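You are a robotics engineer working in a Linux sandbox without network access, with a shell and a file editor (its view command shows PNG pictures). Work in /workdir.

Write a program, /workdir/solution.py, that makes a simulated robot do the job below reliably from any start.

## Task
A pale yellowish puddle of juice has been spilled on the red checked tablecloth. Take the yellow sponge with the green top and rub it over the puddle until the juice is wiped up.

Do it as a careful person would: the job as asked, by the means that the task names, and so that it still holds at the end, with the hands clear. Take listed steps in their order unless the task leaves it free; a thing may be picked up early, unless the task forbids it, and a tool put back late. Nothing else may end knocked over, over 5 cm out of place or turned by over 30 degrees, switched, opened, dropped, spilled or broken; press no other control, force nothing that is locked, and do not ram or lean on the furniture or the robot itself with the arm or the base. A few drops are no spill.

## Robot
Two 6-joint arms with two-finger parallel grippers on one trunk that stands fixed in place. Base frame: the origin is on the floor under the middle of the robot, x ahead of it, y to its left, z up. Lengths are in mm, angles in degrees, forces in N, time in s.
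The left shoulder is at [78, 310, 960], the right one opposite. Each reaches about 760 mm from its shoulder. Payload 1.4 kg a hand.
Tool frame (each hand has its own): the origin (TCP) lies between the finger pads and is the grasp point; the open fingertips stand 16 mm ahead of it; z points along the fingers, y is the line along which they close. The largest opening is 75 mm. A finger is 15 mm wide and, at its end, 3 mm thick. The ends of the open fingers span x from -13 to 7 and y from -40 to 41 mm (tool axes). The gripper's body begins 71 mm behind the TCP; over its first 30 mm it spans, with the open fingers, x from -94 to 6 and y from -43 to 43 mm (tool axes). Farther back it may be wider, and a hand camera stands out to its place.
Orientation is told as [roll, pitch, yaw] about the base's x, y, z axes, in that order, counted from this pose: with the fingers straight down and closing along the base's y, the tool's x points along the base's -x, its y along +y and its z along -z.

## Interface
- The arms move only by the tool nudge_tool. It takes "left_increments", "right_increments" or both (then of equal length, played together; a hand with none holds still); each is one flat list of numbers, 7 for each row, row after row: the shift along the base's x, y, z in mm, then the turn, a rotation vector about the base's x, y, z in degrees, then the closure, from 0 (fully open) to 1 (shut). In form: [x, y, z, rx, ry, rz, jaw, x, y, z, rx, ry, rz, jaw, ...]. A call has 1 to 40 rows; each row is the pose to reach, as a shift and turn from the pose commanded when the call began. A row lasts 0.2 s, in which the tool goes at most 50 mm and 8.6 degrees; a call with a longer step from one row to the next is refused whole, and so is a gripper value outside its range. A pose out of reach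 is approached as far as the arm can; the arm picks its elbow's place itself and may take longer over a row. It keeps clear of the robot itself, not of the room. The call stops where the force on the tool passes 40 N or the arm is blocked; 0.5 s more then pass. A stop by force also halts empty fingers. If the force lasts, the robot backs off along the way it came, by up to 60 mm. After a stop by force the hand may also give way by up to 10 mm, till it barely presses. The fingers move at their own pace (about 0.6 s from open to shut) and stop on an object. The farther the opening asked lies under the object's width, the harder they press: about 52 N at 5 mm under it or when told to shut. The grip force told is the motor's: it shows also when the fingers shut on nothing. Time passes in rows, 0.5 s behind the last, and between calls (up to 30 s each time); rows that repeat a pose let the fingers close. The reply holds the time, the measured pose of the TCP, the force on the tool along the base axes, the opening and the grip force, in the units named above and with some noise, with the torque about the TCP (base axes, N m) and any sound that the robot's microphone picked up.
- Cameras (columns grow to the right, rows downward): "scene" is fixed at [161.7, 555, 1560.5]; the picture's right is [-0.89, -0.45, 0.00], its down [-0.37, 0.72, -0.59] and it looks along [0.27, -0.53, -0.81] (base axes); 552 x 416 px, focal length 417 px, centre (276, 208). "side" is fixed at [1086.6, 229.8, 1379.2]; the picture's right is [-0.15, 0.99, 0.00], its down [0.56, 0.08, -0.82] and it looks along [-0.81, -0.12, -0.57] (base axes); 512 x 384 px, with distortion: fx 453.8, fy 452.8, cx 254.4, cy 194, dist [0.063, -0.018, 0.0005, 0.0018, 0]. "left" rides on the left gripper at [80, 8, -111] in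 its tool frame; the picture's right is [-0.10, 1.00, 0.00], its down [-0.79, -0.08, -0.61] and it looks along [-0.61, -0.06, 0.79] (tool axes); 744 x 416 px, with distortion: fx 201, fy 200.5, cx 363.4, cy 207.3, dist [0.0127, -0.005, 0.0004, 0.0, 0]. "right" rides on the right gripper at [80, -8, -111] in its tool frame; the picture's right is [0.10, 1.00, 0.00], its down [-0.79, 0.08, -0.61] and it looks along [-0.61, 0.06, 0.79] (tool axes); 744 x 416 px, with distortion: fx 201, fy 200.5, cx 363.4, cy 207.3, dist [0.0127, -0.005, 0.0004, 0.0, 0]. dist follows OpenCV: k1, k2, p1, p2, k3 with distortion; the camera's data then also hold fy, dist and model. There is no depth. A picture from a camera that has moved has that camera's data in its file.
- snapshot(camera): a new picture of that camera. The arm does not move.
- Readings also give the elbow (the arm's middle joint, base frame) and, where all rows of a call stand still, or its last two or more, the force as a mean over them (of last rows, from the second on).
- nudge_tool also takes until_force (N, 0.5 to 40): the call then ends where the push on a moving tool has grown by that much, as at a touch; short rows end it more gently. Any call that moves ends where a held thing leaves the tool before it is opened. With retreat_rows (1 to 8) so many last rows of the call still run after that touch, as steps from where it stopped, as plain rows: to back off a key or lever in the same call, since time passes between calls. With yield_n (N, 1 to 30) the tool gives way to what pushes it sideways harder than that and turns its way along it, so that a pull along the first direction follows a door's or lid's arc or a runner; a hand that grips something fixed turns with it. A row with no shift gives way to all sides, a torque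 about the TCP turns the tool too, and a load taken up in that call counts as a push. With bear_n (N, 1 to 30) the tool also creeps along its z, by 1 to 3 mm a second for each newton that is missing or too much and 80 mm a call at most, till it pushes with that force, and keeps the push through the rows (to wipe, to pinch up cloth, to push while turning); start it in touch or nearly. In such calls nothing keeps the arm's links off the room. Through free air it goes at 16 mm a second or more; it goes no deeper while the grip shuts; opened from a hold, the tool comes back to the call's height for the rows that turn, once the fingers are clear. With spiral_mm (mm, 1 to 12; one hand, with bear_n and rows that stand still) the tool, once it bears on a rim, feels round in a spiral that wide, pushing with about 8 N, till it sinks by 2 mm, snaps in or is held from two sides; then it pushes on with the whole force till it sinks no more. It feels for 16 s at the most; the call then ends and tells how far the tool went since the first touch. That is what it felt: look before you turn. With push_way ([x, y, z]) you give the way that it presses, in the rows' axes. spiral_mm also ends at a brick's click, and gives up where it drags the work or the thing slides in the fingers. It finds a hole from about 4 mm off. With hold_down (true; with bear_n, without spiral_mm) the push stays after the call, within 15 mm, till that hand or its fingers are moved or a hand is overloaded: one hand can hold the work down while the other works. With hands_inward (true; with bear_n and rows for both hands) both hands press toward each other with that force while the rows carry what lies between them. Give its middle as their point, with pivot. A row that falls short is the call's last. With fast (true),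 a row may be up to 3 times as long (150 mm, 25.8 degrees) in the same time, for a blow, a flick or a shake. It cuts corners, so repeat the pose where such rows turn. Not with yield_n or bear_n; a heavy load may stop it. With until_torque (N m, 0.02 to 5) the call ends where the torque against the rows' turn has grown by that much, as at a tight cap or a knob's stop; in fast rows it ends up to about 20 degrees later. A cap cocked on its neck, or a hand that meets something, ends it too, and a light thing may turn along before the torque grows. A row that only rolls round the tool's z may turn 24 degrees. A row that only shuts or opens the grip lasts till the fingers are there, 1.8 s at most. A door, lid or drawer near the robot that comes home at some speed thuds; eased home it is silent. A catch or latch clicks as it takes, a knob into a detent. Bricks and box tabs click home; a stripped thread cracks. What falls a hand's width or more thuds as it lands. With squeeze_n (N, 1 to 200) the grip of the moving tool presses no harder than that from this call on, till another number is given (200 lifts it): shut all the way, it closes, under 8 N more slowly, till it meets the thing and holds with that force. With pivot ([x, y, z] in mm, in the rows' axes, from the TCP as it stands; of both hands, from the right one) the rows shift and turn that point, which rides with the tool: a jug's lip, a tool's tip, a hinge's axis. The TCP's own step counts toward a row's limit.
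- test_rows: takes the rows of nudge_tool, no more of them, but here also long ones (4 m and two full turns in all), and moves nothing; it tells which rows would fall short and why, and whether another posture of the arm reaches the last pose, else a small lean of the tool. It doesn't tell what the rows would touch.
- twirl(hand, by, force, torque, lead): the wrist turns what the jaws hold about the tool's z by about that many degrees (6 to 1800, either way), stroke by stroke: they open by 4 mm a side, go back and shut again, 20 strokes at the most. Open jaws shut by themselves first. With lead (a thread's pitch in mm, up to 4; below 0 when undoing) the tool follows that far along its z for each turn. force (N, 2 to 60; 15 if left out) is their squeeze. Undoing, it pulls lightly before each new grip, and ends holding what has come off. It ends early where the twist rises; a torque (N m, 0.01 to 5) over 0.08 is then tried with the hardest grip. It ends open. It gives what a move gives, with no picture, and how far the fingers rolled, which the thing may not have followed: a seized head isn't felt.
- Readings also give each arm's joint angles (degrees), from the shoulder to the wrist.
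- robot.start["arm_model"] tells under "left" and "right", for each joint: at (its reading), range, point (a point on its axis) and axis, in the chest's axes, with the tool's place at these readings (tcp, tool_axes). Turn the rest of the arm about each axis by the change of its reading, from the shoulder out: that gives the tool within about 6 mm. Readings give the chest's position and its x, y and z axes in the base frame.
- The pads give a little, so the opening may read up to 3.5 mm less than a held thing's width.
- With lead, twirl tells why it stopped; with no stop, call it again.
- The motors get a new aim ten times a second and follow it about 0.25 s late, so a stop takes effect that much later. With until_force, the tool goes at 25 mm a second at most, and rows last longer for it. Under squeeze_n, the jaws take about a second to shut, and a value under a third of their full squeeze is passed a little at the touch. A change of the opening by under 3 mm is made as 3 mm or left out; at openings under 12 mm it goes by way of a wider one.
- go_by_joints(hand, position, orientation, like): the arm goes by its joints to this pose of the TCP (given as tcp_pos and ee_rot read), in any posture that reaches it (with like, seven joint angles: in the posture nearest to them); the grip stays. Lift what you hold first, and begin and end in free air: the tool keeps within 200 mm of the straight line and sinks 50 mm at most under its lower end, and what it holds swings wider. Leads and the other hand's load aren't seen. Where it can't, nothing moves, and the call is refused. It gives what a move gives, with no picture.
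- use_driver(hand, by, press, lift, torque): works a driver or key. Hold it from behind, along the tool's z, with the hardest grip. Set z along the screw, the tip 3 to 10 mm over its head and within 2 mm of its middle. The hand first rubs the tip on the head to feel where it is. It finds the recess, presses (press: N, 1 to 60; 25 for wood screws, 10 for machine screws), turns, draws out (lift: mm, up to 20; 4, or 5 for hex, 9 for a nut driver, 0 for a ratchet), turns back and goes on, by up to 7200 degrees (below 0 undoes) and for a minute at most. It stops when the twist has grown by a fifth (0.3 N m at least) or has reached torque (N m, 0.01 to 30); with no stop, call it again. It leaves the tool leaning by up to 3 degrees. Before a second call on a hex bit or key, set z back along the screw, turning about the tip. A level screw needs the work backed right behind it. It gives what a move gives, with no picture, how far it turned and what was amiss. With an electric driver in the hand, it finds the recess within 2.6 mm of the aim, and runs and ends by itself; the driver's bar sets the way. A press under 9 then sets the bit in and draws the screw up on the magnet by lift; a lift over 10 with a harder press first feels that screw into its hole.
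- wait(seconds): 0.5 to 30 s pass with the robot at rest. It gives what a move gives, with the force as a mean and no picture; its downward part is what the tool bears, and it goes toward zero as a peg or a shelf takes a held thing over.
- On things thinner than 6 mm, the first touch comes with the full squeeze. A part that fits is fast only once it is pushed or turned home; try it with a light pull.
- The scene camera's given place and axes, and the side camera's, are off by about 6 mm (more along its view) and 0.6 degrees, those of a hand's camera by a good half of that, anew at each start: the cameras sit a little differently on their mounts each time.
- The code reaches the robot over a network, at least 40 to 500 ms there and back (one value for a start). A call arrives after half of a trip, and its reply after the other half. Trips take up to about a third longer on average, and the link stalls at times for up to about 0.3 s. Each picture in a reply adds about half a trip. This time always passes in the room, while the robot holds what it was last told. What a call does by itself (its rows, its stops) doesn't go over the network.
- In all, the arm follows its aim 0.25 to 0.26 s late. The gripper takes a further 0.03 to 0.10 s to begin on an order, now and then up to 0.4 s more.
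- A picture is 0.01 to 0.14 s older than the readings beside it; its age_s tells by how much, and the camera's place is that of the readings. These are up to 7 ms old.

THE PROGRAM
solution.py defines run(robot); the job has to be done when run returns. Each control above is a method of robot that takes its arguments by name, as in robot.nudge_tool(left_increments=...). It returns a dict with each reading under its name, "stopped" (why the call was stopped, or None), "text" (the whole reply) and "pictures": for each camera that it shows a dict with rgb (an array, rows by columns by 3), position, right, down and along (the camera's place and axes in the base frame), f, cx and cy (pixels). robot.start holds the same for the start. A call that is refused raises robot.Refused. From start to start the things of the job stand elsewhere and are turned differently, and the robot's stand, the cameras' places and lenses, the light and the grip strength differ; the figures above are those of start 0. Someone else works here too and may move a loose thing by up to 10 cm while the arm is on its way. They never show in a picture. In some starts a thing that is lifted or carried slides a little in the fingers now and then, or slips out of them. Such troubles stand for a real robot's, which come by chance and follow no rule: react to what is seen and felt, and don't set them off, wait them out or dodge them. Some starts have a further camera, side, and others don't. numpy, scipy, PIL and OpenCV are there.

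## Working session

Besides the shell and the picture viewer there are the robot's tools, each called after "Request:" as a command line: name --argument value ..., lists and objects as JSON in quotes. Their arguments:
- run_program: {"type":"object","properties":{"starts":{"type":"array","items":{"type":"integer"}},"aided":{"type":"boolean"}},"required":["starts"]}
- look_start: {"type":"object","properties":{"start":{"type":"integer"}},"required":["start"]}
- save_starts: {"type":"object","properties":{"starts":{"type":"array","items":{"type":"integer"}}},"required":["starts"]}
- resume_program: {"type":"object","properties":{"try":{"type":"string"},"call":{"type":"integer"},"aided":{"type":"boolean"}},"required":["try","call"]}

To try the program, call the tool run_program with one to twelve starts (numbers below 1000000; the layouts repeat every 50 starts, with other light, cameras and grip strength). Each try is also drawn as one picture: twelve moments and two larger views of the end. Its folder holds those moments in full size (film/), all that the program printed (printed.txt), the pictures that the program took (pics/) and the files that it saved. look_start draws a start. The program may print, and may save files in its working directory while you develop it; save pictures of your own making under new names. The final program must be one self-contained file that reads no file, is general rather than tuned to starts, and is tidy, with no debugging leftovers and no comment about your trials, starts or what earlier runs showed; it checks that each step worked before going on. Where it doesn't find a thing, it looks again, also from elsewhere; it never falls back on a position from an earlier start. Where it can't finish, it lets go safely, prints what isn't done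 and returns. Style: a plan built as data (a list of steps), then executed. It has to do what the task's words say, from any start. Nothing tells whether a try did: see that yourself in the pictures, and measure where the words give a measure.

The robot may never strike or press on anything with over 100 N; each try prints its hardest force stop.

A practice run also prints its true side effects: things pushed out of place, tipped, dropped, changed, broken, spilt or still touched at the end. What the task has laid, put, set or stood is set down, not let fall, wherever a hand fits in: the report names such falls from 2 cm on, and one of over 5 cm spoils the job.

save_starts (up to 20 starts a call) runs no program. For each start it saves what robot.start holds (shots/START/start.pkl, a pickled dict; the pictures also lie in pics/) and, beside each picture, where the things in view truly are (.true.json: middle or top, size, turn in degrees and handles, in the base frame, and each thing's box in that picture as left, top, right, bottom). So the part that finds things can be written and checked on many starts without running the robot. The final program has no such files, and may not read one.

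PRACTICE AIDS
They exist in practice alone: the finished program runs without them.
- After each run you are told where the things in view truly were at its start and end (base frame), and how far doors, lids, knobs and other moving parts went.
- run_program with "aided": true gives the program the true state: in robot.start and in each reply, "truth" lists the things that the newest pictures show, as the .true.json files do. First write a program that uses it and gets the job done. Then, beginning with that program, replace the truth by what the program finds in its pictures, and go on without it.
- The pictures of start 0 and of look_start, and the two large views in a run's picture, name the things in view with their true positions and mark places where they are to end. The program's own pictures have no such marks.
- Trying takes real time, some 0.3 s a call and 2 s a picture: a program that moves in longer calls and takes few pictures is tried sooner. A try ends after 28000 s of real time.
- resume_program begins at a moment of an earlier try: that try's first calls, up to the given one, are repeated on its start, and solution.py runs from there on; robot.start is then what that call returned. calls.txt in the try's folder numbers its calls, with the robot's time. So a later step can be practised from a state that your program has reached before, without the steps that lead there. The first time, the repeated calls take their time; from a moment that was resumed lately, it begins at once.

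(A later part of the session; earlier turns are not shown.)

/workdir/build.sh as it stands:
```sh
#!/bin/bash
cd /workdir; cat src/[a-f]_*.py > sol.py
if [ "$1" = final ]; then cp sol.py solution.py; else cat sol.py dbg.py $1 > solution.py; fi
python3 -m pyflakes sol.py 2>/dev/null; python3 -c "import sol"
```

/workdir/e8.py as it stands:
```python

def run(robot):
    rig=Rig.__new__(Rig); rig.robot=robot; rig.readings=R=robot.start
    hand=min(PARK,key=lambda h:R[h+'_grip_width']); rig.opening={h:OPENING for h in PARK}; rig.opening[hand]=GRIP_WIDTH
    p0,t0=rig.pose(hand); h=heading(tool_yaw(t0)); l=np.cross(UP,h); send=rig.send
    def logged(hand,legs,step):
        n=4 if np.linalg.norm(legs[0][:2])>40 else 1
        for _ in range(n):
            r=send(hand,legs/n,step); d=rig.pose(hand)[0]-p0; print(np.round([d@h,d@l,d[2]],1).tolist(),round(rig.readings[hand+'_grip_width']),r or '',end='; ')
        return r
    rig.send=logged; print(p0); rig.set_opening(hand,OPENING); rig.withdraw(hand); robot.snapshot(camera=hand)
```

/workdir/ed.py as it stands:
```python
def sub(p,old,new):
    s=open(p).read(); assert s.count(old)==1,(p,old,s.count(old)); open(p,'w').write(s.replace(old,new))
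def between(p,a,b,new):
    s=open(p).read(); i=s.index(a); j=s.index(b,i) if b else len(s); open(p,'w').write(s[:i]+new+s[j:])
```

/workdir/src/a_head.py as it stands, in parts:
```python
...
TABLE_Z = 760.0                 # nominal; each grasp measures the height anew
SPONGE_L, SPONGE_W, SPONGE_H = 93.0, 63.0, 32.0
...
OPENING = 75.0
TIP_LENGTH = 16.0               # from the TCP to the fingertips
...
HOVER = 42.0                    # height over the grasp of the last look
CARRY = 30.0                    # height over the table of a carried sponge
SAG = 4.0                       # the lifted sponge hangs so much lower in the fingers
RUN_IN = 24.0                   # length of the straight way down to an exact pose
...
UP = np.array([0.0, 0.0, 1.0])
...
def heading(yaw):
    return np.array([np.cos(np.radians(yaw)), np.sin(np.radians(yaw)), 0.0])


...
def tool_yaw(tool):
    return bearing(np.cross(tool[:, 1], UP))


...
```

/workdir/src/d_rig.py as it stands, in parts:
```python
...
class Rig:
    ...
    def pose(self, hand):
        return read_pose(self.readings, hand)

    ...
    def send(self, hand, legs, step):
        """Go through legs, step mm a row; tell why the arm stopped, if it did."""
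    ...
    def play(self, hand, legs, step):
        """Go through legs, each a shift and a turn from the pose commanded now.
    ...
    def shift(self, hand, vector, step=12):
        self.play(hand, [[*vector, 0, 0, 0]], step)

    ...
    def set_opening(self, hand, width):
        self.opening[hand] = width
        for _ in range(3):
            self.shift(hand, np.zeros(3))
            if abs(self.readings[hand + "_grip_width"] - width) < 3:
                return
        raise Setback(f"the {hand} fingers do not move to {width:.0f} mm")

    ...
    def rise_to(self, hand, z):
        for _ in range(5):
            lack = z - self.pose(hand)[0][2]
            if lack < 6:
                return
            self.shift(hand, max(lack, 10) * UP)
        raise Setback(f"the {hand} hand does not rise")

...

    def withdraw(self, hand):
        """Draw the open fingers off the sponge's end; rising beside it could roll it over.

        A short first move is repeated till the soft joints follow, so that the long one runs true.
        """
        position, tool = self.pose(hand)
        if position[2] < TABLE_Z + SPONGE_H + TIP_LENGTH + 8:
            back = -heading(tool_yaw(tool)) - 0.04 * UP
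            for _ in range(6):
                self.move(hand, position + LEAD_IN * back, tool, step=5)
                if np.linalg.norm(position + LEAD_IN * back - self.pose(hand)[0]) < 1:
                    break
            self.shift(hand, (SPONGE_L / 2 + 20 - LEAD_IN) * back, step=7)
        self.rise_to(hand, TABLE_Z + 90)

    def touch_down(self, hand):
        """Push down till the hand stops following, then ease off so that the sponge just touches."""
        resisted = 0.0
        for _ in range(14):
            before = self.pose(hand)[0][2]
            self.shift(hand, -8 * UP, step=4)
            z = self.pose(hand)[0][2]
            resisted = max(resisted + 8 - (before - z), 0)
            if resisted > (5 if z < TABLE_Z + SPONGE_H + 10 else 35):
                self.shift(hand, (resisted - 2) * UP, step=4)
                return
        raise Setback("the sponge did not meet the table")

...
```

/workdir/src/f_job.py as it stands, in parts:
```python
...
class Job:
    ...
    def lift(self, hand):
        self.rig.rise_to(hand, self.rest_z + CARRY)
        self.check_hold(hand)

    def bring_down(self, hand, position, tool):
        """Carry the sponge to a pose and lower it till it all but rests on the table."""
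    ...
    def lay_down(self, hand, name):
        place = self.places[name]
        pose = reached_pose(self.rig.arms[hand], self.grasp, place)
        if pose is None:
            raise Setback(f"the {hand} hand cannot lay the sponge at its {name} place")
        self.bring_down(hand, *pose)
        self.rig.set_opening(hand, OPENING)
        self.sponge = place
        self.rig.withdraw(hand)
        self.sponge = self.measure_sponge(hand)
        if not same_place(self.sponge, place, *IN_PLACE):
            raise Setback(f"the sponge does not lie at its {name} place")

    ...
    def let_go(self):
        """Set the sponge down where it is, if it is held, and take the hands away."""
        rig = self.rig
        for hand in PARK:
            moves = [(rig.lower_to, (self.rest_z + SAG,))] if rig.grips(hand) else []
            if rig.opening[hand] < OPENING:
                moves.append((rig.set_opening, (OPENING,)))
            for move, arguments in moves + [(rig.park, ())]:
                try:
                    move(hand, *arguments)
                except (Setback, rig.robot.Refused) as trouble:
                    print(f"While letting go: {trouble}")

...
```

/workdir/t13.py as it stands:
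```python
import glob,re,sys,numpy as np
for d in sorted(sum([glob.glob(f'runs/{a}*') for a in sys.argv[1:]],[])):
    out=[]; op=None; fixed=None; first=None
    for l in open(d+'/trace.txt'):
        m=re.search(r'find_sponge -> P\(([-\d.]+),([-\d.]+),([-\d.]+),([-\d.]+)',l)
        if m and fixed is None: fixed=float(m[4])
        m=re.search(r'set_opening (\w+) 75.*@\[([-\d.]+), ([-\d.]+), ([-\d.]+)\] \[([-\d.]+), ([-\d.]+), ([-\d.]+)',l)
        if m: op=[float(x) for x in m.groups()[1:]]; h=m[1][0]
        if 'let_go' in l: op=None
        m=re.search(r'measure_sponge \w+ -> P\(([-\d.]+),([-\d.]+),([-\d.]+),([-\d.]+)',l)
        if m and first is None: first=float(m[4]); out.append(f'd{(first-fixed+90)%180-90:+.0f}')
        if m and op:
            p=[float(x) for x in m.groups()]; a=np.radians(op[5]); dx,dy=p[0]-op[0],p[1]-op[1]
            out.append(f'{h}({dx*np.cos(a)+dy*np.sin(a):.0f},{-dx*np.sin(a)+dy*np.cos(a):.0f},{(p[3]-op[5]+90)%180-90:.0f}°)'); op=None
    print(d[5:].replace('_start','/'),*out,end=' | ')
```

Request:
resume_program --try "018_start11" --call 85

```text
start 11: the program ran to its end; ended at 164 s after 13 calls; force stops 0; side effects: none; picture: runs/025_start11/film.png
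truly, at the start (base frame, mm): sponge middle [531.0, 77.0, 776.0]; turmeric slice middle [647.0, 136.0, 767.0], turned 50.0 degrees; turmeric slice middle [652.0, 170.0, 768.0], turned 120.0 degrees; white lid middle [655.0, -335.0, 875.0], turned -90.0 degrees; chilli middle [659.0, 47.0, 764.0], turned -90.0 degrees; chilli middle [658.0, -85.0, 763.0], turned -89.0 degrees; turmeric slice middle [669.0, 153.0, 773.0], turned -170.0 degrees; blue saucer middle [665.0, 145.0, 769.0], turned -90.0 degrees; turmeric root middle [659.0, -184.0, 768.0], turned -90.0 degrees; turmeric root middle [648.0, -231.0, 768.0], turned -90.0 degrees; turmeric slice middle [668.0, 150.0, 768.0], turned -90.0 degrees; chilli middle [658.0, 16.0, 763.0], turned -93.0 degrees; chilli middle [659.0, -51.0, 764.0], turned -90.0 degrees; turmeric slice middle [676.0, 128.0, 769.0], turned -20.0 degrees; ginger slice middle [649.0, 269.0, 768.0], turned -20.0 degrees; chilli middle [659.0, -23.0, 763.0], turned -95.0 degrees
truly, at the end (base frame, mm): sponge middle [485.0, 105.0, 776.0]; chilli middle [659.0, 47.0, 764.0], turned -90.0 degrees; turmeric slice middle [647.0, 136.0, 767.0], turned 50.0 degrees; chilli middle [658.0, 16.0, 763.0], turned -93.0 degrees; chilli middle [659.0, -23.0, 763.0], turned -95.0 degrees; turmeric slice middle [652.0, 170.0, 768.0], turned 120.0 degrees; blue saucer middle [665.0, 145.0, 769.0], turned -90.0 degrees; turmeric slice middle [669.0, 153.0, 773.0], turned -170.0 degrees; turmeric slice middle [668.0, 150.0, 768.0], turned -90.0 degrees; turmeric slice middle [676.0, 128.0, 769.0], turned -20.0 degrees; chilli middle [659.0, -51.0, 764.0], turned -90.0 degrees; chilli middle [658.0, -85.0, 763.0], turned -89.0 degrees; ginger slice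 middle [649.0, 269.0, 768.0], turned -20.0 degrees; ginger slice middle [677.0, 259.0, 767.0], turned 50.0 degrees; white saucer middle [665.0, 280.0, 769.0], turned -90.0 degrees; ginger slice middle [654.0, 297.0, 773.0], turned -170.0 degrees
[486.  107.6 794.3]
[-0.7, 0.0, -2.3] 75 ; [-5.4, -0.2, -12.4] 75 ; [-15.9, -1.8, -12.5] 75 ; [-8.7, -0.2, -0.6] 75 ; [-8.9, -0.3, -1.0] 75 ; [-8.8, -0.5, -1.0] 75 ; [-5.5, 0.5, 6.2] 75 ; [-21.6, -1.5, -6.9] 75 ; [-36.8, -2.1, -6.2] 75 ; [-52.3, -0.7, -7.1] 75 ; [-66.4, -0.7, -6.9] 75 ; [-67.7, -0.2, 52.1] 75 ;
```

Request:
resume_program --try "021_start13" --call 110

```text
start 13: the program ran to its end; ended at 181 s after 11 calls; force stops 0; side effects: none; picture: runs/026_start13/film.png
truly, at the start (base frame, mm): sponge middle [483.0, 146.0, 776.0]; ginger slice middle [699.0, 219.0, 768.0], turned -20.0 degrees; ginger slice middle [704.0, 247.0, 773.0], turned -170.0 degrees; ginger slice middle [702.0, 248.0, 768.0], turned -90.0 degrees; turmeric slice middle [702.0, 120.0, 768.0], turned 120.0 degrees; turmeric slice middle [697.0, 86.0, 767.0], turned 50.0 degrees; white saucer middle [715.0, 230.0, 769.0], turned -90.0 degrees; turmeric slice middle [719.0, 103.0, 773.0], turned -170.0 degrees; candle middle [690.0, 365.0, 782.0], turned -90.0 degrees; blue saucer middle [715.0, 95.0, 769.0], turned -90.0 degrees; ginger slice middle [727.0, 209.0, 767.0], turned 50.0 degrees; turmeric slice middle [718.0, 100.0, 768.0], turned -90.0 degrees; ginger slice middle [733.0, 240.0, 768.0], turned 120.0 degrees; turmeric slice middle [726.0, 78.0, 769.0], turned -20.0 degrees; chilli middle [709.0, -3.0, 764.0], turned -90.0 degrees; chilli middle [708.0, -135.0, 763.0], turned -89.0 degrees
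truly, at the end (base frame, mm): sponge middle [481.0, 147.0, 776.0]; ginger slice middle [699.0, 219.0, 768.0], turned -20.0 degrees; turmeric slice middle [702.0, 120.0, 768.0], turned 120.0 degrees; turmeric slice middle [697.0, 86.0, 767.0], turned 50.0 degrees; ginger slice middle [702.0, 248.0, 768.0], turned -90.0 degrees; ginger slice middle [704.0, 247.0, 773.0], turned -170.0 degrees; white saucer middle [715.0, 230.0, 769.0], turned -90.0 degrees; turmeric slice middle [719.0, 103.0, 773.0], turned -170.0 degrees; blue saucer middle [715.0, 95.0, 769.0], turned -90.0 degrees; turmeric slice middle [718.0, 100.0, 768.0], turned -90.0 degrees; ginger slice middle [727.0, 209.0, 767.0], turned 50.0 degrees; ginger slice middle [733.0, 240.0, 768.0], turned 120.0 degrees; turmeric slice middle [726.0, 78.0, 769.0], turned -20.0 degrees; candle middle [690.0, 365.0, 782.0], turned -90.0 degrees; chilli middle [709.0, -3.0, 764.0], turned -90.0 degrees; chilli middle [708.0, -34.0, 763.0], turned -93.0 degrees
[479.  143.5 793.7]
[0.2, -0.1, -1.0] 75 ; [-12.0, -1.0, -11.2] 75 ; [-8.5, -0.0, -3.3] 75 ; [-8.1, -0.1, -2.7] 75 ; [-8.5, -0.1, -1.9] 75 ; [-20.8, -1.0, 0.7] 75 ; [-35.7, -1.4, 0.9] 75 ; [-49.7, -1.9, 0.8] 75 ; [-64.7, -1.9, -0.2] 75 ; [-67.6, -1.8, 53.7] 75 ;
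```

```bash
cd /workdir; python3 - <<'E'
from ed import *
import re
s=open('src/d_rig.py').read()
a=s.index('    def withdraw'); b=s.index('    def touch_down')
s=s[:a]+'''    def withdraw(self, hand):
        """Open the fingers and draw them off the sponge's end; rising beside it could roll it over.

        The joints' slack is taken up first, or the hand would sink onto the table on its way back.
        """
        position, tool = self.pose(hand)
        if position[2] < TABLE_Z + SPONGE_H + TIP_LENGTH + 12:
            for _ in range(7):
                self.shift(hand, 4 * UP)
                if self.pose(hand)[0][2] > position[2] + 1.5:
                    break
            self.set_opening(hand, OPENING)
            back = -heading(tool_yaw(tool))
            self.play(hand, [[*(way * back - 4 * UP), 0, 0, 0] for way in (16, SPONGE_L / 2 + 20)], step=7)
        self.rise_to(hand, TABLE_Z + 90)

'''+s[b:]
open('src/d_rig.py','w').write(s)
s=open('src/a_head.py').read()
open('src/a_head.py','w').write(re.sub(r'LEAD_IN = .*\n','',s))
sub('src/f_job.py','''        self.bring_down(hand, *pose)
        self.rig.set_opening(hand, OPENING)
''','''        self.bring_down(hand, *pose)
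''')
sub('src/f_job.py','''(self.rest_z + SAG,))] if''','''(self.rest_z + SAG,)), (rig.withdraw, ())] if''')
sub('e8.py','rig.set_opening(hand,OPENING); ','')
sub('e8.py','''        n=4 if np.linalg.norm(legs[0][:2])>40 else 1
        for _ in range(n):
            r=send(hand,legs/n,step)''','''        parts=legs if len(legs)==1 else [legs[0]]+[(legs[1]-legs[0])/3]*3
        for part in parts:
            r=send(hand,[part],step)''')
E
./build.sh e8.py
```

```text
(no output)
```

Request:
resume_program --try "018_start11" --call 85

```text
start 11: the program ran to its end; ended at 161 s after 11 calls; force stops 0; side effects: none; picture: runs/027_start11/film.png
truly, at the start (base frame, mm): sponge middle [531.0, 77.0, 776.0]; turmeric slice middle [647.0, 136.0, 767.0], turned 50.0 degrees; turmeric slice middle [652.0, 170.0, 768.0], turned 120.0 degrees; white lid middle [655.0, -335.0, 875.0], turned -90.0 degrees; chilli middle [659.0, 47.0, 764.0], turned -90.0 degrees; chilli middle [658.0, -85.0, 763.0], turned -89.0 degrees; turmeric slice middle [669.0, 153.0, 773.0], turned -170.0 degrees; blue saucer middle [665.0, 145.0, 769.0], turned -90.0 degrees; turmeric root middle [659.0, -184.0, 768.0], turned -90.0 degrees; turmeric root middle [648.0, -231.0, 768.0], turned -90.0 degrees; turmeric slice middle [668.0, 150.0, 768.0], turned -90.0 degrees; chilli middle [658.0, 16.0, 763.0], turned -93.0 degrees; chilli middle [659.0, -51.0, 764.0], turned -90.0 degrees; turmeric slice middle [676.0, 128.0, 769.0], turned -20.0 degrees; ginger slice middle [649.0, 269.0, 768.0], turned -20.0 degrees; chilli middle [659.0, -23.0, 763.0], turned -95.0 degrees
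truly, at the end (base frame, mm): sponge middle [484.0, 103.0, 776.0]; chilli middle [659.0, 47.0, 764.0], turned -90.0 degrees; turmeric slice middle [647.0, 136.0, 767.0], turned 50.0 degrees; chilli middle [658.0, 16.0, 763.0], turned -93.0 degrees; chilli middle [659.0, -23.0, 763.0], turned -95.0 degrees; turmeric slice middle [652.0, 170.0, 768.0], turned 120.0 degrees; blue saucer middle [665.0, 145.0, 769.0], turned -90.0 degrees; chilli middle [659.0, -51.0, 764.0], turned -90.0 degrees; turmeric slice middle [669.0, 153.0, 773.0], turned -170.0 degrees; turmeric slice middle [668.0, 150.0, 768.0], turned -90.0 degrees; turmeric slice middle [676.0, 128.0, 769.0], turned -20.0 degrees; chilli middle [658.0, -85.0, 763.0], turned -89.0 degrees; ginger slice middle [649.0, 269.0, 768.0], turned -20.0 degrees; ginger slice middle [677.0, 259.0, 767.0], turned 50.0 degrees; white saucer middle [665.0, 280.0, 769.0], turned -90.0 degrees; ginger slice middle [654.0, 297.0, 773.0], turned -170.0 degrees
[486.  107.6 794.3]
[-0.3, -0.2, -0.2] 36 ; [-0.3, -0.1, 0.2] 36 ; [-0.6, 0.2, 0.1] 36 ; [-1.6, -0.4, 1.6] 36 ; [-1.6, -0.4, 1.6] 75 ; [-20.2, -3.0, -7.7] 75 ; [-36.6, -3.3, -7.4] 75 ; [-53.1, -4.6, -7.9] 75 ; [-71.2, -4.4, -6.7] 75 ; [-71.3, -2.6, 53.5] 75 ;
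```

Request:
resume_program --try "021_start1" --call 105

```text
start 1: the program ran to its end; ended at 178 s after 11 calls; force stops 0; side effects: none; picture: runs/028_start1/film.png
truly, at the start (base frame, mm): sponge middle [409.0, 221.0, 776.0]; ginger slice middle [649.0, 219.0, 768.0], turned -20.0 degrees; ginger slice middle [654.0, 248.0, 773.0], turned -170.0 degrees; ginger slice middle [652.0, 248.0, 768.0], turned -90.0 degrees; turmeric slice middle [652.0, 120.0, 768.0], turned 120.0 degrees; white saucer middle [665.0, 230.0, 769.0], turned -90.0 degrees; turmeric slice middle [647.0, 86.0, 767.0], turned 50.0 degrees; candle middle [640.0, 365.0, 782.0], turned -90.0 degrees; ginger slice middle [677.0, 209.0, 767.0], turned 50.0 degrees; turmeric slice middle [669.0, 103.0, 773.0], turned -170.0 degrees; ginger slice middle [683.0, 240.0, 768.0], turned 120.0 degrees; blue saucer middle [665.0, 95.0, 769.0], turned -90.0 degrees; turmeric slice middle [667.0, 100.0, 768.0], turned -90.0 degrees; turmeric slice middle [676.0, 78.0, 769.0], turned -20.0 degrees; chilli middle [658.0, -34.0, 763.0], turned -93.0 degrees; chilli middle [659.0, -73.0, 763.0], turned -95.0 degrees
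truly, at the end (base frame, mm): sponge middle [397.0, 224.0, 776.0]; candle middle [640.0, 365.0, 782.0], turned -90.0 degrees; ginger slice middle [652.0, 248.0, 768.0], turned -90.0 degrees; ginger slice middle [654.0, 248.0, 773.0], turned -170.0 degrees; ginger slice middle [649.0, 219.0, 768.0], turned -20.0 degrees; white saucer middle [665.0, 230.0, 769.0], turned -90.0 degrees; ginger slice middle [677.0, 209.0, 767.0], turned 50.0 degrees; ginger slice middle [683.0, 240.0, 768.0], turned 120.0 degrees; turmeric slice middle [652.0, 120.0, 768.0], turned 120.0 degrees; turmeric slice middle [647.0, 86.0, 767.0], turned 50.0 degrees; turmeric slice middle [669.0, 103.0, 773.0], turned -170.0 degrees; white lid middle [655.0, -385.0, 875.0], turned -90.0 degrees; turmeric slice middle [667.0, 100.0, 768.0], turned -90.0 degrees; blue saucer middle [665.0, 95.0, 769.0], turned -90.0 degrees; turmeric slice middle [676.0, 78.0, 769.0], turned -20.0 degrees; empty jar middle [655.0, -385.0, 819.0], turned -90.0 degrees
[405.3 219.1 793.1]
[-0.3, -0.2, 0.2] 37 ; [-0.8, -0.6, 0.5] 37 ; [-2.9, -1.9, 1.3] 37 ; [-6.5, -3.9, 4.3] 37 ; [-5.7, -3.8, 5.4] 75 ; [-19.1, -3.7, 3.2] 75 ; [-35.5, -2.9, 3.8] 75 ; [-53.0, -2.6, 5.0] 75 ; [-70.4, -1.7, 4.5] 75 ; [-72.0, -2.9, 54.0] 75 ;
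```

```bash
cd /workdir; ./build.sh; echo ok
```

```text
ok
```

Request:
run_program --starts '[1,13,11,5,172,179,165,167,171,173,175,178]'

```text
start 1: the program ran to its end; ended at 188 s after 125 calls; force stops 0; side effects: none; picture: runs/029_start1/film.png
truly, at the start (base frame, mm): sponge middle [409.0, 221.0, 776.0]; ginger slice middle [649.0, 219.0, 768.0], turned -20.0 degrees; ginger slice middle [654.0, 248.0, 773.0], turned -170.0 degrees; ginger slice middle [652.0, 248.0, 768.0], turned -90.0 degrees; turmeric slice middle [652.0, 120.0, 768.0], turned 120.0 degrees; white saucer middle [665.0, 230.0, 769.0], turned -90.0 degrees; turmeric slice middle [647.0, 86.0, 767.0], turned 50.0 degrees; candle middle [640.0, 365.0, 782.0], turned -90.0 degrees; ginger slice middle [677.0, 209.0, 767.0], turned 50.0 degrees; turmeric slice middle [669.0, 103.0, 773.0], turned -170.0 degrees; ginger slice middle [683.0, 240.0, 768.0], turned 120.0 degrees; blue saucer middle [665.0, 95.0, 769.0], turned -90.0 degrees; turmeric slice middle [667.0, 100.0, 768.0], turned -90.0 degrees; turmeric slice middle [676.0, 78.0, 769.0], turned -20.0 degrees; chilli middle [658.0, -34.0, 763.0], turned -93.0 degrees; chilli middle [659.0, -73.0, 763.0], turned -95.0 degrees
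truly, at the end (base frame, mm): sponge middle [400.0, 224.0, 776.0]; white lid middle [655.0, -385.0, 875.0], turned -90.0 degrees; empty jar middle [655.0, -385.0, 819.0], turned -90.0 degrees; turmeric root middle [648.0, -281.0, 768.0], turned -90.0 degrees; candle middle [640.0, 365.0, 782.0], turned -90.0 degrees; measuring jug middle [705.0, -500.0, 818.0], turned -30.0 degrees; turmeric root middle [660.0, -234.0, 768.0], turned -90.0 degrees; lemon wedge middle [671.0, 582.0, 770.0], turned -85.0 degrees
Done: the juice is wiped up and the sponge is put back

start 13: the program ran to its end; ended at 190 s after 127 calls; force stops 0; side effects: none; picture: runs/029_start13/film.png
truly, at the start (base frame, mm): sponge middle [483.0, 146.0, 776.0]; ginger slice middle [699.0, 219.0, 768.0], turned -20.0 degrees; ginger slice middle [704.0, 247.0, 773.0], turned -170.0 degrees; ginger slice middle [702.0, 248.0, 768.0], turned -90.0 degrees; turmeric slice middle [702.0, 120.0, 768.0], turned 120.0 degrees; turmeric slice middle [697.0, 86.0, 767.0], turned 50.0 degrees; white saucer middle [715.0, 230.0, 769.0], turned -90.0 degrees; turmeric slice middle [719.0, 103.0, 773.0], turned -170.0 degrees; candle middle [690.0, 365.0, 782.0], turned -90.0 degrees; blue saucer middle [715.0, 95.0, 769.0], turned -90.0 degrees; ginger slice middle [727.0, 209.0, 767.0], turned 50.0 degrees; turmeric slice middle [718.0, 100.0, 768.0], turned -90.0 degrees; ginger slice middle [733.0, 240.0, 768.0], turned 120.0 degrees; turmeric slice middle [726.0, 78.0, 769.0], turned -20.0 degrees; chilli middle [709.0, -3.0, 764.0], turned -90.0 degrees; chilli middle [708.0, -135.0, 763.0], turned -89.0 degrees
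truly, at the end (base frame, mm): sponge middle [476.0, 150.0, 776.0]; white lid middle [705.0, -385.0, 875.0], turned -90.0 degrees; empty jar middle [705.0, -385.0, 819.0], turned -90.0 degrees
Done: the juice is wiped up and the sponge is put back

start 11: the program ran to its end; ended at 206 s after 128 calls; force stops 0; side effects: none; picture: runs/029_start11/film.png
truly, at the start (base frame, mm): sponge middle [531.0, 77.0, 776.0]; turmeric slice middle [647.0, 136.0, 767.0], turned 50.0 degrees; turmeric slice middle [652.0, 170.0, 768.0], turned 120.0 degrees; white lid middle [655.0, -335.0, 875.0], turned -90.0 degrees; chilli middle [659.0, 47.0, 764.0], turned -90.0 degrees; chilli middle [658.0, -85.0, 763.0], turned -89.0 degrees; turmeric slice middle [669.0, 153.0, 773.0], turned -170.0 degrees; blue saucer middle [665.0, 145.0, 769.0], turned -90.0 degrees; turmeric root middle [659.0, -184.0, 768.0], turned -90.0 degrees; turmeric root middle [648.0, -231.0, 768.0], turned -90.0 degrees; turmeric slice middle [668.0, 150.0, 768.0], turned -90.0 degrees; chilli middle [658.0, 16.0, 763.0], turned -93.0 degrees; chilli middle [659.0, -51.0, 764.0], turned -90.0 degrees; turmeric slice middle [676.0, 128.0, 769.0], turned -20.0 degrees; ginger slice middle [649.0, 269.0, 768.0], turned -20.0 degrees; chilli middle [659.0, -23.0, 763.0], turned -95.0 degrees
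truly, at the end (base frame, mm): sponge middle [524.0, 79.0, 776.0]; white lid middle [655.0, -335.0, 875.0], turned -90.0 degrees; empty jar middle [655.0, -335.0, 819.0], turned -90.0 degrees; candle middle [640.0, 415.0, 782.0], turned -90.0 degrees; measuring jug middle [705.0, -450.0, 818.0], turned -30.0 degrees; turmeric root middle [648.0, -231.0, 768.0], turned -90.0 degrees
Done: the juice is wiped up and the sponge is put back

start 5: the program ran to its end; ended at 203 s after 129 calls; force stops 0; side effects: none; picture: runs/029_start5/film.png
truly, at the start (base frame, mm): sponge middle [619.0, 44.0, 776.0]; chilli middle [758.0, -135.0, 763.0], turned -89.0 degrees; chilli middle [759.0, -102.0, 764.0], turned -90.0 degrees; turmeric root middle [759.0, -234.0, 768.0], turned -90.0 degrees; turmeric root middle [748.0, -281.0, 768.0], turned -90.0 degrees
truly, at the end (base frame, mm): sponge middle [614.0, 44.0, 776.0]
Done: the juice is wiped up and the sponge is put back

start 172: the program ran to its end; ended at 205 s after 123 calls; force stops 0; side effects: none; picture: runs/029_start172/film.png
truly, at the start (base frame, mm): sponge middle [445.0, 164.0, 776.0]; turmeric slice middle [702.0, 120.0, 768.0], turned 120.0 degrees; ginger slice middle [699.0, 219.0, 768.0], turned -20.0 degrees; turmeric slice middle [697.0, 86.0, 767.0], turned 50.0 degrees; ginger slice middle [704.0, 247.0, 773.0], turned -170.0 degrees; ginger slice middle [702.0, 248.0, 768.0], turned -90.0 degrees; turmeric slice middle [719.0, 103.0, 773.0], turned -170.0 degrees; blue saucer middle [715.0, 95.0, 769.0], turned -90.0 degrees; turmeric slice middle [718.0, 100.0, 768.0], turned -90.0 degrees; white saucer middle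 [715.0, 230.0, 769.0], turned -90.0 degrees; ginger slice middle [727.0, 209.0, 767.0], turned 50.0 degrees; turmeric slice middle [726.0, 78.0, 769.0], turned -20.0 degrees; chilli middle [709.0, -3.0, 764.0], turned -90.0 degrees; ginger slice middle [733.0, 240.0, 768.0], turned 120.0 degrees; candle middle [690.0, 365.0, 782.0], turned -90.0 degrees; chilli middle [708.0, -34.0, 763.0], turned -93.0 degrees
truly, at the end (base frame, mm): sponge middle [438.0, 165.0, 776.0]; white lid middle [705.0, -385.0, 875.0], turned -90.0 degrees; empty jar middle [705.0, -385.0, 819.0], turned -90.0 degrees
Done: the juice is wiped up and the sponge is put back

start 179: the program ran to its end; ended at 195 s after 124 calls; force stops 0; side effects: none; picture: runs/029_start179/film.png
truly, at the start (base frame, mm): sponge middle [554.0, 194.0, 776.0]
truly, at the end (base frame, mm): sponge middle [549.0, 196.0, 776.0]; white lid middle [705.0, -385.0, 875.0], turned -90.0 degrees; empty jar middle [705.0, -385.0, 819.0], turned -90.0 degrees
Done: the juice is wiped up and the sponge is put back

start 165: the program ran to its end; ended at 124 s after 69 calls; force stops 0; side effects: none; picture: runs/029_start165/film.png
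truly, at the start (base frame, mm): sponge middle [447.0, 61.0, 776.0]; chilli middle [658.0, -135.0, 763.0], turned -89.0 degrees; turmeric root middle [659.0, -234.0, 768.0], turned -90.0 degrees; turmeric root middle [648.0, -281.0, 768.0], turned -90.0 degrees; chilli middle [659.0, -101.0, 764.0], turned -90.0 degrees; white lid middle [655.0, -385.0, 875.0], turned -90.0 degrees; chilli middle [659.0, -73.0, 763.0], turned -95.0 degrees; turmeric slice middle [647.0, 86.0, 767.0], turned 50.0 degrees; turmeric slice middle [652.0, 120.0, 768.0], turned 120.0 degrees; empty jar middle [655.0, -385.0, 819.0], turned -90.0 degrees; chilli middle [658.0, -34.0, 763.0], turned -93.0 degrees; ginger slice middle [649.0, 219.0, 768.0], turned -20.0 degrees; turmeric slice middle [669.0, 103.0, 773.0], turned -170.0 degrees; blue saucer middle [665.0, 95.0, 769.0], turned -90.0 degrees; turmeric slice middle [668.0, 100.0, 768.0], turned -90.0 degrees; ginger slice middle [654.0, 247.0, 773.0], turned -170.0 degrees
truly, at the end (base frame, mm): sponge middle [443.0, 57.0, 776.0]; white lid middle [655.0, -385.0, 875.0], turned -90.0 degrees; empty jar middle [655.0, -385.0, 819.0], turned -90.0 degrees; turmeric root middle [648.0, -281.0, 768.0], turned -90.0 degrees; candle middle [640.0, 365.0, 782.0], turned -90.0 degrees; measuring jug middle [705.0, -500.0, 818.0], turned -30.0 degrees; turmeric root middle [659.0, -234.0, 768.0], turned -90.0 degrees; lemon wedge middle [671.0, 581.0, 770.0], turned -85.0 degrees
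Done: the juice is wiped up and the sponge is put back

start 167: the program ran to its end; ended at 197 s after 128 calls; force stops 0; side effects: none; picture: runs/029_start167/film.png
truly, at the start (base frame, mm): sponge middle [532.0, 196.0, 776.0]; chilli middle [659.0, -101.0, 764.0], turned -90.0 degrees; chilli middle [658.0, -135.0, 763.0], turned -89.0 degrees; chilli middle [659.0, -73.0, 763.0], turned -95.0 degrees; chilli middle [658.0, -34.0, 763.0], turned -93.0 degrees; chilli middle [659.0, -3.0, 764.0], turned -90.0 degrees; turmeric root middle [659.0, -234.0, 768.0], turned -90.0 degrees; lemon wedge middle [671.0, 581.0, 770.0], turned -85.0 degrees; lemon wedge middle [672.0, 627.0, 770.0], turned -98.0 degrees; candle middle [640.0, 365.0, 782.0], turned -90.0 degrees; turmeric slice middle [647.0, 86.0, 767.0], turned 50.0 degrees; turmeric root middle [648.0, -281.0, 768.0], turned -90.0 degrees; steel plate middle [690.0, 605.0, 770.0], turned -90.0 degrees; lemon wedge middle [702.0, 581.0, 771.0], turned -88.0 degrees; blue saucer middle [665.0, 95.0, 769.0], turned -90.0 degrees; turmeric slice middle [652.0, 120.0, 768.0], turned 120.0 degrees
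truly, at the end (base frame, mm): sponge middle [529.0, 195.0, 776.0]; white lid middle [655.0, -385.0, 875.0], turned -90.0 degrees; empty jar middle [655.0, -385.0, 819.0], turned -90.0 degrees; turmeric root middle [648.0, -281.0, 768.0], turned -90.0 degrees; candle middle [640.0, 365.0, 782.0], turned -90.0 degrees; measuring jug middle [705.0, -500.0, 818.0], turned -30.0 degrees; turmeric root middle [659.0, -234.0, 768.0], turned -90.0 degrees; lemon wedge middle [671.0, 581.0, 770.0], turned -85.0 degrees
Done: the juice is wiped up and the sponge is put back

start 171: the program ran to its end; ended at 202 s after 128 calls; force stops 0; side effects: none; picture: runs/029_start171/film.png
truly, at the start (base frame, mm): sponge middle [461.0, 384.0, 776.0]
truly, at the end (base frame, mm): sponge middle [452.0, 381.0, 776.0]; white lid middle [705.0, -335.0, 875.0], turned -90.0 degrees; empty jar middle [705.0, -335.0, 819.0], turned -90.0 degrees
Done: the juice is wiped up and the sponge is put back

start 173: the program ran to its end; ended at 225 s after 127 calls; force stops 0; side effects: none; picture: runs/029_start173/film.png
truly, at the start (base frame, mm): sponge middle [608.0, 171.0, 776.0]
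truly, at the end (base frame, mm): sponge middle [607.0, 167.0, 776.0]
Done: the juice is wiped up and the sponge is put back

start 175: the program ran to its end; ended at 192 s after 129 calls; force stops 0; side effects: none; picture: runs/029_start175/film.png
truly, at the start (base frame, mm): sponge middle [635.0, 302.0, 776.0]
truly, at the end (base frame, mm): sponge middle [632.0, 302.0, 776.0]
Done: the juice is wiped up and the sponge is put back

start 178: the program ran to its end; ended at 184 s after 126 calls; force stops 0; side effects: none; picture: runs/029_start178/film.png
truly, at the start (base frame, mm): sponge middle [515.0, 243.0, 776.0]
truly, at the end (base frame, mm): sponge middle [508.0, 244.0, 776.0]
Done: the juice is wiped up and the sponge is put back
```

```bash
cd /workdir; python3 t13.py 029; cat > t24.py <<'E'
import glob,re,sys,numpy as np
R=[];H=[]
for d in sorted(glob.glob(f'runs/{sys.argv[1]}*')):
    L=[l for l in open(d+'/trace.txt')]
    for i,l in enumerate(L):
        if 'set_opening' in l and ' 75.0 ->' in l and 'stroke' in L[i+1]:
            z=lambda s:eval(re.search(r'(\[[-\d., ]+,[-\d., ]+\])',s).group(1))[2]
            rest=float(re.search(r'lower_to \w+ ([\d.]+)',L[i-1]).group(1))-4
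            R.append((z(l)-rest,z(L[i+1])-z(l),z(L[i+1])-rest))
    rest=None
    for l in L:
        m=re.search(r'lower_to \w+ ([\d.]+)',l)
        if m and re.search(r'g7\d',l): rest=float(m[1])
        if 'check_hold' in l: H.append(eval(re.search(r'@(\[.*?\])',l).group(1))[2]-rest)
R=np.array(R); print(len(R),'release height, change on the way back, end height: min',R.min(0).round(1),'max',R.max(0).round(1),'; highest carry',max(H))
E
python3 t24.py 029; python3 t12.py 029; cp m.png m1.png; python3 t14.py 029; python3 -c "
import cv2,numpy as np
a,b=cv2.imread('m1.png'),cv2.imread('m.png'); a=cv2.resize(a,None,fx=.8,fy=.8,interpolation=cv2.INTER_AREA); b=cv2.resize(b,(a.shape[1],int(b.shape[0]*a.shape[1]/b.shape[1])),interpolation=cv2.INTER_AREA); cv2.imwrite('m.png',np.vstack([a,b]))"
```

```text
029/1 d+1 l(3,3,-0°) r(2,1,4°) l(-2,2,-0°) | 029/11 d+3 l(1,6,2°) r(8,3,1°) l(1,5,1°) | 029/13 d+1 l(3,2,-0°) r(6,-1,1°) l(1,3,0°) | 029/165 d+0 r(1,0,0°) | 029/167 d-2 l(3,-4,0°) r(1,3,2°) l(0,-2,-1°) | 029/171 d-6 l(-4,-7,-9°) r(5,6,4°) l(1,-8,-0°) | 029/172 d-2 l(-2,-1,-3°) r(1,3,3°) l(1,-1,0°) | 029/173 d+3 l(4,3,-0°) r(12,1,0°) l(5,0,-1°) | 029/175 d-1 l(7,-0,0°) r(6,1,1°) l(6,-1,0°) | 029/178 d+1 l(7,3,0°) r(12,1,-1°) l(6,3,-0°) | 029/179 d-2 l(3,-0,0°) r(5,1,-1°) l(1,-2,1°) | 029/5 d+2 l(1,3,0°) r(2,2,5°) l(5,1,0°) | 34 release height, change on the way back, end height: min [  5.3 -15.3  -7.7] max [12.6  1.3  9.1] ; highest carry 53.19999999999993
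```

View /workdir/m.png

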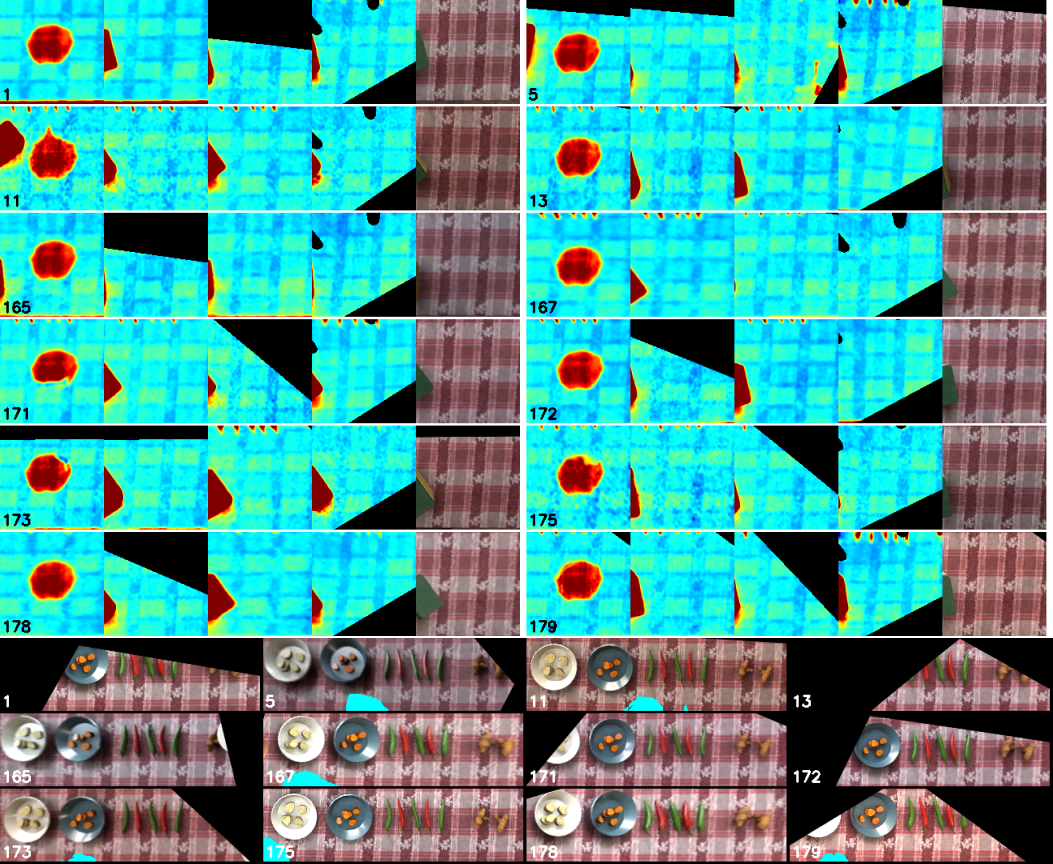

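```bash
cd /workdir; python3 - <<'E'
import glob,re,numpy as np
rows=[]
for d in sorted(glob.glob('runs/029*')):
    rest=None; last=None; prev=''
    for l in open(d+'/trace.txt'):
        m=re.search(r'lower_to \w+ ([\d.]+)',l)
        if m and re.search(r'g7\d',l): rest=float(m[1])
        if 'check_hold' in l:
            p=np.array(eval(re.search(r'@(\[.*?\])',l).group(1))); sh=np.array([78,310 if 'left' in l else -310])
            if '] move' in prev: rows.append((round(last[2]-rest),round(p[2]-rest),round(np.linalg.norm(p[:2]-sh)-np.linalg.norm(last[:2]-sh))))
            last=p
        prev=l
rows.sort(key=lambda r:r[1]); print('(lifted to, after carry, radial change)',rows[:5],rows[-12:]); print(np.percentile([r[0] for r in rows],[0,50,100]),np.percentile([r[1] for r in rows],[0,50,100]))
E
```

```text
(lifted to, after carry, radial change) [(28, 23, -5), (30, 33, 4), (34, 34, -9), (33, 34, -41), (29, 34, -18)] [(28, 46, 26), (30, 46, 15), (29, 46, -6), (32, 47, 32), (31, 47, 23), (32, 47, 22), (32, 47, 60), (30, 48, 22), (26, 50, 27), (28, 50, 17), (29, 51, 20), (26, 53, 10)]
[24.  30.5 36. ] [23. 41. 53.]
```

```bash
cd /workdir; python3 - <<'E'
from ed import *
sub('src/a_head.py','CARRY = 30.0                    # height over the table of a carried sponge\n','LIFT, CARRY = 30.0, 22.0        # heights over the table to which the sponge is lifted and then sent\n')
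sub('src/f_job.py','self.rest_z + CARRY)','self.rest_z + LIFT)')
E
./build.sh final; cp solution.py final_candidate_1.py; grep -n "CARRY\|LIFT\|BACKLASH\|LEAD_IN" solution.py; awk 'length>112' solution.py
```

```text
32:LIFT, CARRY = 30.0, 22.0        # heights over the table to which the sponge is lifted and then sent
932:        self.rig.rise_to(hand, self.rest_z + LIFT)
938:        self.rig.move(hand, position + CARRY * UP, tool, step=15)
```

Request:
run_program --starts '[30,31,32,33,34,35,36,37,38,39]'

```text
start 30: the program ran to its end; ended at 106 s after 70 calls; force stops 0; side effects: none; picture: runs/030_start30/film.png
truly, at the start (base frame, mm): sponge middle [456.0, 169.0, 776.0]; chilli middle [709.0, -101.0, 764.0], turned -90.0 degrees; chilli middle [708.0, -135.0, 763.0], turned -89.0 degrees; chilli middle [709.0, -73.0, 763.0], turned -95.0 degrees; chilli middle [708.0, -34.0, 763.0], turned -93.0 degrees; chilli middle [709.0, -3.0, 764.0], turned -90.0 degrees; turmeric root middle [709.0, -234.0, 768.0], turned -90.0 degrees
truly, at the end (base frame, mm): sponge middle [456.0, 168.0, 776.0]; white lid middle [705.0, -385.0, 875.0], turned -90.0 degrees; empty jar middle [705.0, -385.0, 819.0], turned -90.0 degrees
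Done: the juice is wiped up and the sponge is put back

start 31: the program ran to its end; ended at 192 s after 132 calls; force stops 0; side effects: none; picture: runs/030_start31/film.png
truly, at the start (base frame, mm): sponge middle [578.0, 200.0, 776.0]
truly, at the end (base frame, mm): sponge middle [576.0, 201.0, 776.0]; empty jar middle [705.0, -385.0, 819.0], turned -90.0 degrees
Done: the juice is wiped up and the sponge is put back

start 32: the program ran to its end; ended at 131 s after 68 calls; force stops 0; side effects: none; picture: runs/030_start32/film.png
truly, at the start (base frame, mm): sponge middle [486.0, 86.0, 776.0]; chilli middle [708.0, -85.0, 763.0], turned -89.0 degrees; chilli middle [709.0, -51.0, 764.0], turned -90.0 degrees; chilli middle [709.0, -23.0, 763.0], turned -95.0 degrees; turmeric root middle [709.0, -184.0, 768.0], turned -90.0 degrees; chilli middle [708.0, 16.0, 763.0], turned -93.0 degrees; turmeric root middle [698.0, -231.0, 768.0], turned -90.0 degrees
truly, at the end (base frame, mm): sponge middle [483.0, 81.0, 776.0]; white lid middle [705.0, -335.0, 875.0], turned -90.0 degrees; empty jar middle [705.0, -335.0, 819.0], turned -90.0 degrees
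Done: the juice is wiped up and the sponge is put back

start 33: the program ran to its end; ended at 487 s after 223 calls; force stops 0; side effects: sponge was laid on the spill, not wiped over it; picture: runs/030_start33/film.png
truly, at the start (base frame, mm): sponge middle [604.0, 181.0, 776.0]; chilli middle [708.0, -85.0, 763.0], turned -89.0 degrees; candle middle [690.0, 415.0, 782.0], turned -90.0 degrees; chilli middle [709.0, -51.0, 764.0], turned -90.0 degrees; turmeric root middle [709.0, -184.0, 768.0], turned -90.0 degrees; turmeric root middle [698.0, -231.0, 768.0], turned -90.0 degrees
truly, at the end (base frame, mm): sponge middle [604.0, 181.0, 776.0]; white lid middle [705.0, -335.0, 875.0], turned -90.0 degrees; empty jar middle [705.0, -335.0, 819.0], turned -90.0 degrees
Setback: the sponge lies out of the left hand's reach
Setback: the sponge lies out of the right hand's reach
Setback: the sponge lies out of the right hand's reach
Setback: the sponge lies out of the right hand's reach
Setback: the sponge lies out of the right hand's reach
Setback: the sponge lies out of the right hand's reach
Setback: the sponge lies out of the right hand's reach
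Setback: the sponge lies out of the right hand's reach
Setback: the sponge lies out of the right hand's reach
Setback: the sponge lies out of the right hand's reach
Setback: the sponge lies out of the right hand's reach
Setback: the sponge lies out of the right hand's reach
Setback: the sponge lies out of the right hand's reach
Setback: the sponge lies out of the right hand's reach
Not done: the juice is not all wiped up

start 34: the program ran to its end; ended at 117 s after 68 calls; force stops 0; side effects: none; picture: runs/030_start34/film.png
truly, at the start (base frame, mm): sponge middle [559.0, 51.0, 776.0]
truly, at the end (base frame, mm): sponge middle [554.0, 47.0, 776.0]
Done: the juice is wiped up and the sponge is put back

start 35: the program ran to its end; ended at 190 s after 128 calls; force stops 0; side effects: none; picture: runs/030_start35/film.png
truly, at the start (base frame, mm): sponge middle [533.0, 176.0, 776.0]; ginger slice middle [649.0, 269.0, 768.0], turned -20.0 degrees; turmeric slice middle [652.0, 170.0, 768.0], turned 120.0 degrees; turmeric slice middle [647.0, 136.0, 767.0], turned 50.0 degrees; ginger slice middle [654.0, 297.0, 773.0], turned -170.0 degrees; ginger slice middle [652.0, 298.0, 768.0], turned -90.0 degrees; turmeric slice middle [669.0, 153.0, 773.0], turned -170.0 degrees; white saucer middle [665.0, 280.0, 769.0], turned -90.0 degrees; blue saucer middle [665.0, 145.0, 769.0], turned -90.0 degrees; turmeric slice middle [668.0, 150.0, 768.0], turned -90.0 degrees; ginger slice middle [677.0, 259.0, 767.0], turned 50.0 degrees; turmeric slice middle [676.0, 128.0, 769.0], turned -20.0 degrees; ginger slice middle [683.0, 290.0, 768.0], turned 120.0 degrees; candle middle [640.0, 415.0, 782.0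], turned -90.0 degrees; chilli middle [659.0, 47.0, 764.0], turned -90.0 degrees; chilli middle [658.0, -85.0, 763.0], turned -89.0 degrees
truly, at the end (base frame, mm): sponge middle [524.0, 178.0, 776.0]; white lid middle [655.0, -335.0, 875.0], turned -90.0 degrees; empty jar middle [655.0, -335.0, 819.0], turned -90.0 degrees; turmeric root middle [648.0, -231.0, 768.0], turned -90.0 degrees; measuring jug middle [705.0, -450.0, 818.0], turned -30.0 degrees; candle middle [640.0, 415.0, 782.0], turned -90.0 degrees
Setback: the right hand does not see the sponge
Done: the juice is wiped up and the sponge is put back

start 36: the program ran to its end; ended at 189 s after 127 calls; force stops 0; side effects: none; picture: runs/030_start36/film.png
truly, at the start (base frame, mm): sponge middle [512.0, 119.0, 776.0]; chilli middle [708.0, -84.0, 763.0], turned -93.0 degrees; chilli middle [709.0, -123.0, 763.0], turned -95.0 degrees; chilli middle [709.0, -151.0, 764.0], turned -90.0 degrees; chilli middle [709.0, -53.0, 764.0], turned -90.0 degrees; chilli middle [708.0, -185.0, 763.0], turned -89.0 degrees
truly, at the end (base frame, mm): sponge middle [508.0, 121.0, 776.0]; white lid middle [705.0, -435.0, 875.0], turned -90.0 degrees; empty jar middle [705.0, -435.0, 819.0], turned -90.0 degrees; turmeric root middle [698.0, -331.0, 768.0], turned -90.0 degrees
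Done: the juice is wiped up and the sponge is put back

start 37: the program ran to its end; ended at 198 s after 128 calls; force stops 0; side effects: none; picture: runs/030_start37/film.png
truly, at the start (base frame, mm): sponge middle [534.0, 133.0, 776.0]; chilli middle [758.0, -135.0, 763.0], turned -89.0 degrees; chilli middle [759.0, -102.0, 764.0], turned -90.0 degrees; chilli middle [759.0, -73.0, 763.0], turned -95.0 degrees; turmeric root middle [759.0, -234.0, 768.0], turned -90.0 degrees; turmeric root middle [748.0, -281.0, 768.0], turned -90.0 degrees; chilli middle [758.0, -34.0, 763.0], turned -93.0 degrees
truly, at the end (base frame, mm): sponge middle [527.0, 137.0, 776.0]
Done: the juice is wiped up and the sponge is put back

start 38: the program ran to its end; ended at 223 s after 125 calls; force stops 0; side effects: none; picture: runs/030_start38/film.png
truly, at the start (base frame, mm): sponge middle [540.0, 197.0, 776.0]; candle middle [690.0, 315.0, 782.0], turned -90.0 degrees; ginger slice middle [704.0, 198.0, 773.0], turned -170.0 degrees; ginger slice middle [702.0, 198.0, 768.0], turned -90.0 degrees; ginger slice middle [699.0, 169.0, 768.0], turned -20.0 degrees; white saucer middle [715.0, 180.0, 769.0], turned -90.0 degrees; ginger slice middle [727.0, 159.0, 767.0], turned 50.0 degrees; ginger slice middle [733.0, 190.0, 768.0], turned 120.0 degrees; turmeric slice middle [702.0, 70.0, 768.0], turned 120.0 degrees; turmeric slice middle [697.0, 36.0, 767.0], turned 50.0 degrees; turmeric slice middle [719.0, 53.0, 773.0], turned -170.0 degrees; turmeric slice middle [717.0, 50.0, 768.0], turned -90.0 degrees; blue saucer middle [715.0, 45.0, 769.0], turned -90.0 degrees; chilli middle [708.0, -84.0, 763.0], turned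 -93.0 degrees; chilli middle [709.0, -53.0, 764.0], turned -90.0 degrees; chilli middle [709.0, -151.0, 764.0], turned -90.0 degrees
truly, at the end (base frame, mm): sponge middle [537.0, 200.0, 776.0]; empty jar middle [705.0, -435.0, 819.0], turned -90.0 degrees; turmeric root middle [698.0, -331.0, 768.0], turned -90.0 degrees
Done: the juice is wiped up and the sponge is put back

start 39: the program ran to its end; ended at 187 s after 127 calls; force stops 0; side effects: none; picture: runs/030_start39/film.png
truly, at the start (base frame, mm): sponge middle [555.0, 247.0, 776.0]; ginger slice middle [699.0, 269.0, 768.0], turned -20.0 degrees; ginger slice middle [704.0, 297.0, 773.0], turned -170.0 degrees; ginger slice middle [702.0, 298.0, 768.0], turned -90.0 degrees; candle middle [690.0, 415.0, 782.0], turned -90.0 degrees; white saucer middle [715.0, 280.0, 769.0], turned -90.0 degrees; turmeric slice middle [702.0, 170.0, 768.0], turned 120.0 degrees; ginger slice middle [727.0, 259.0, 767.0], turned 50.0 degrees; turmeric slice middle [697.0, 136.0, 767.0], turned 50.0 degrees; ginger slice middle [733.0, 290.0, 768.0], turned 120.0 degrees; turmeric slice middle [719.0, 153.0, 773.0], turned -170.0 degrees; blue saucer middle [715.0, 145.0, 769.0], turned -90.0 degrees; turmeric slice middle [718.0, 150.0, 768.0], turned -90.0 degrees; turmeric slice middle [726.0, 128.0, 769.0], turned -20.0 degrees
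truly, at the end (base frame, mm): sponge middle [553.0, 247.0, 776.0]; white lid middle [705.0, -335.0, 875.0], turned -90.0 degrees; empty jar middle [705.0, -335.0, 819.0], turned -90.0 degrees
Done: the juice is wiped up and the sponge is put back
```

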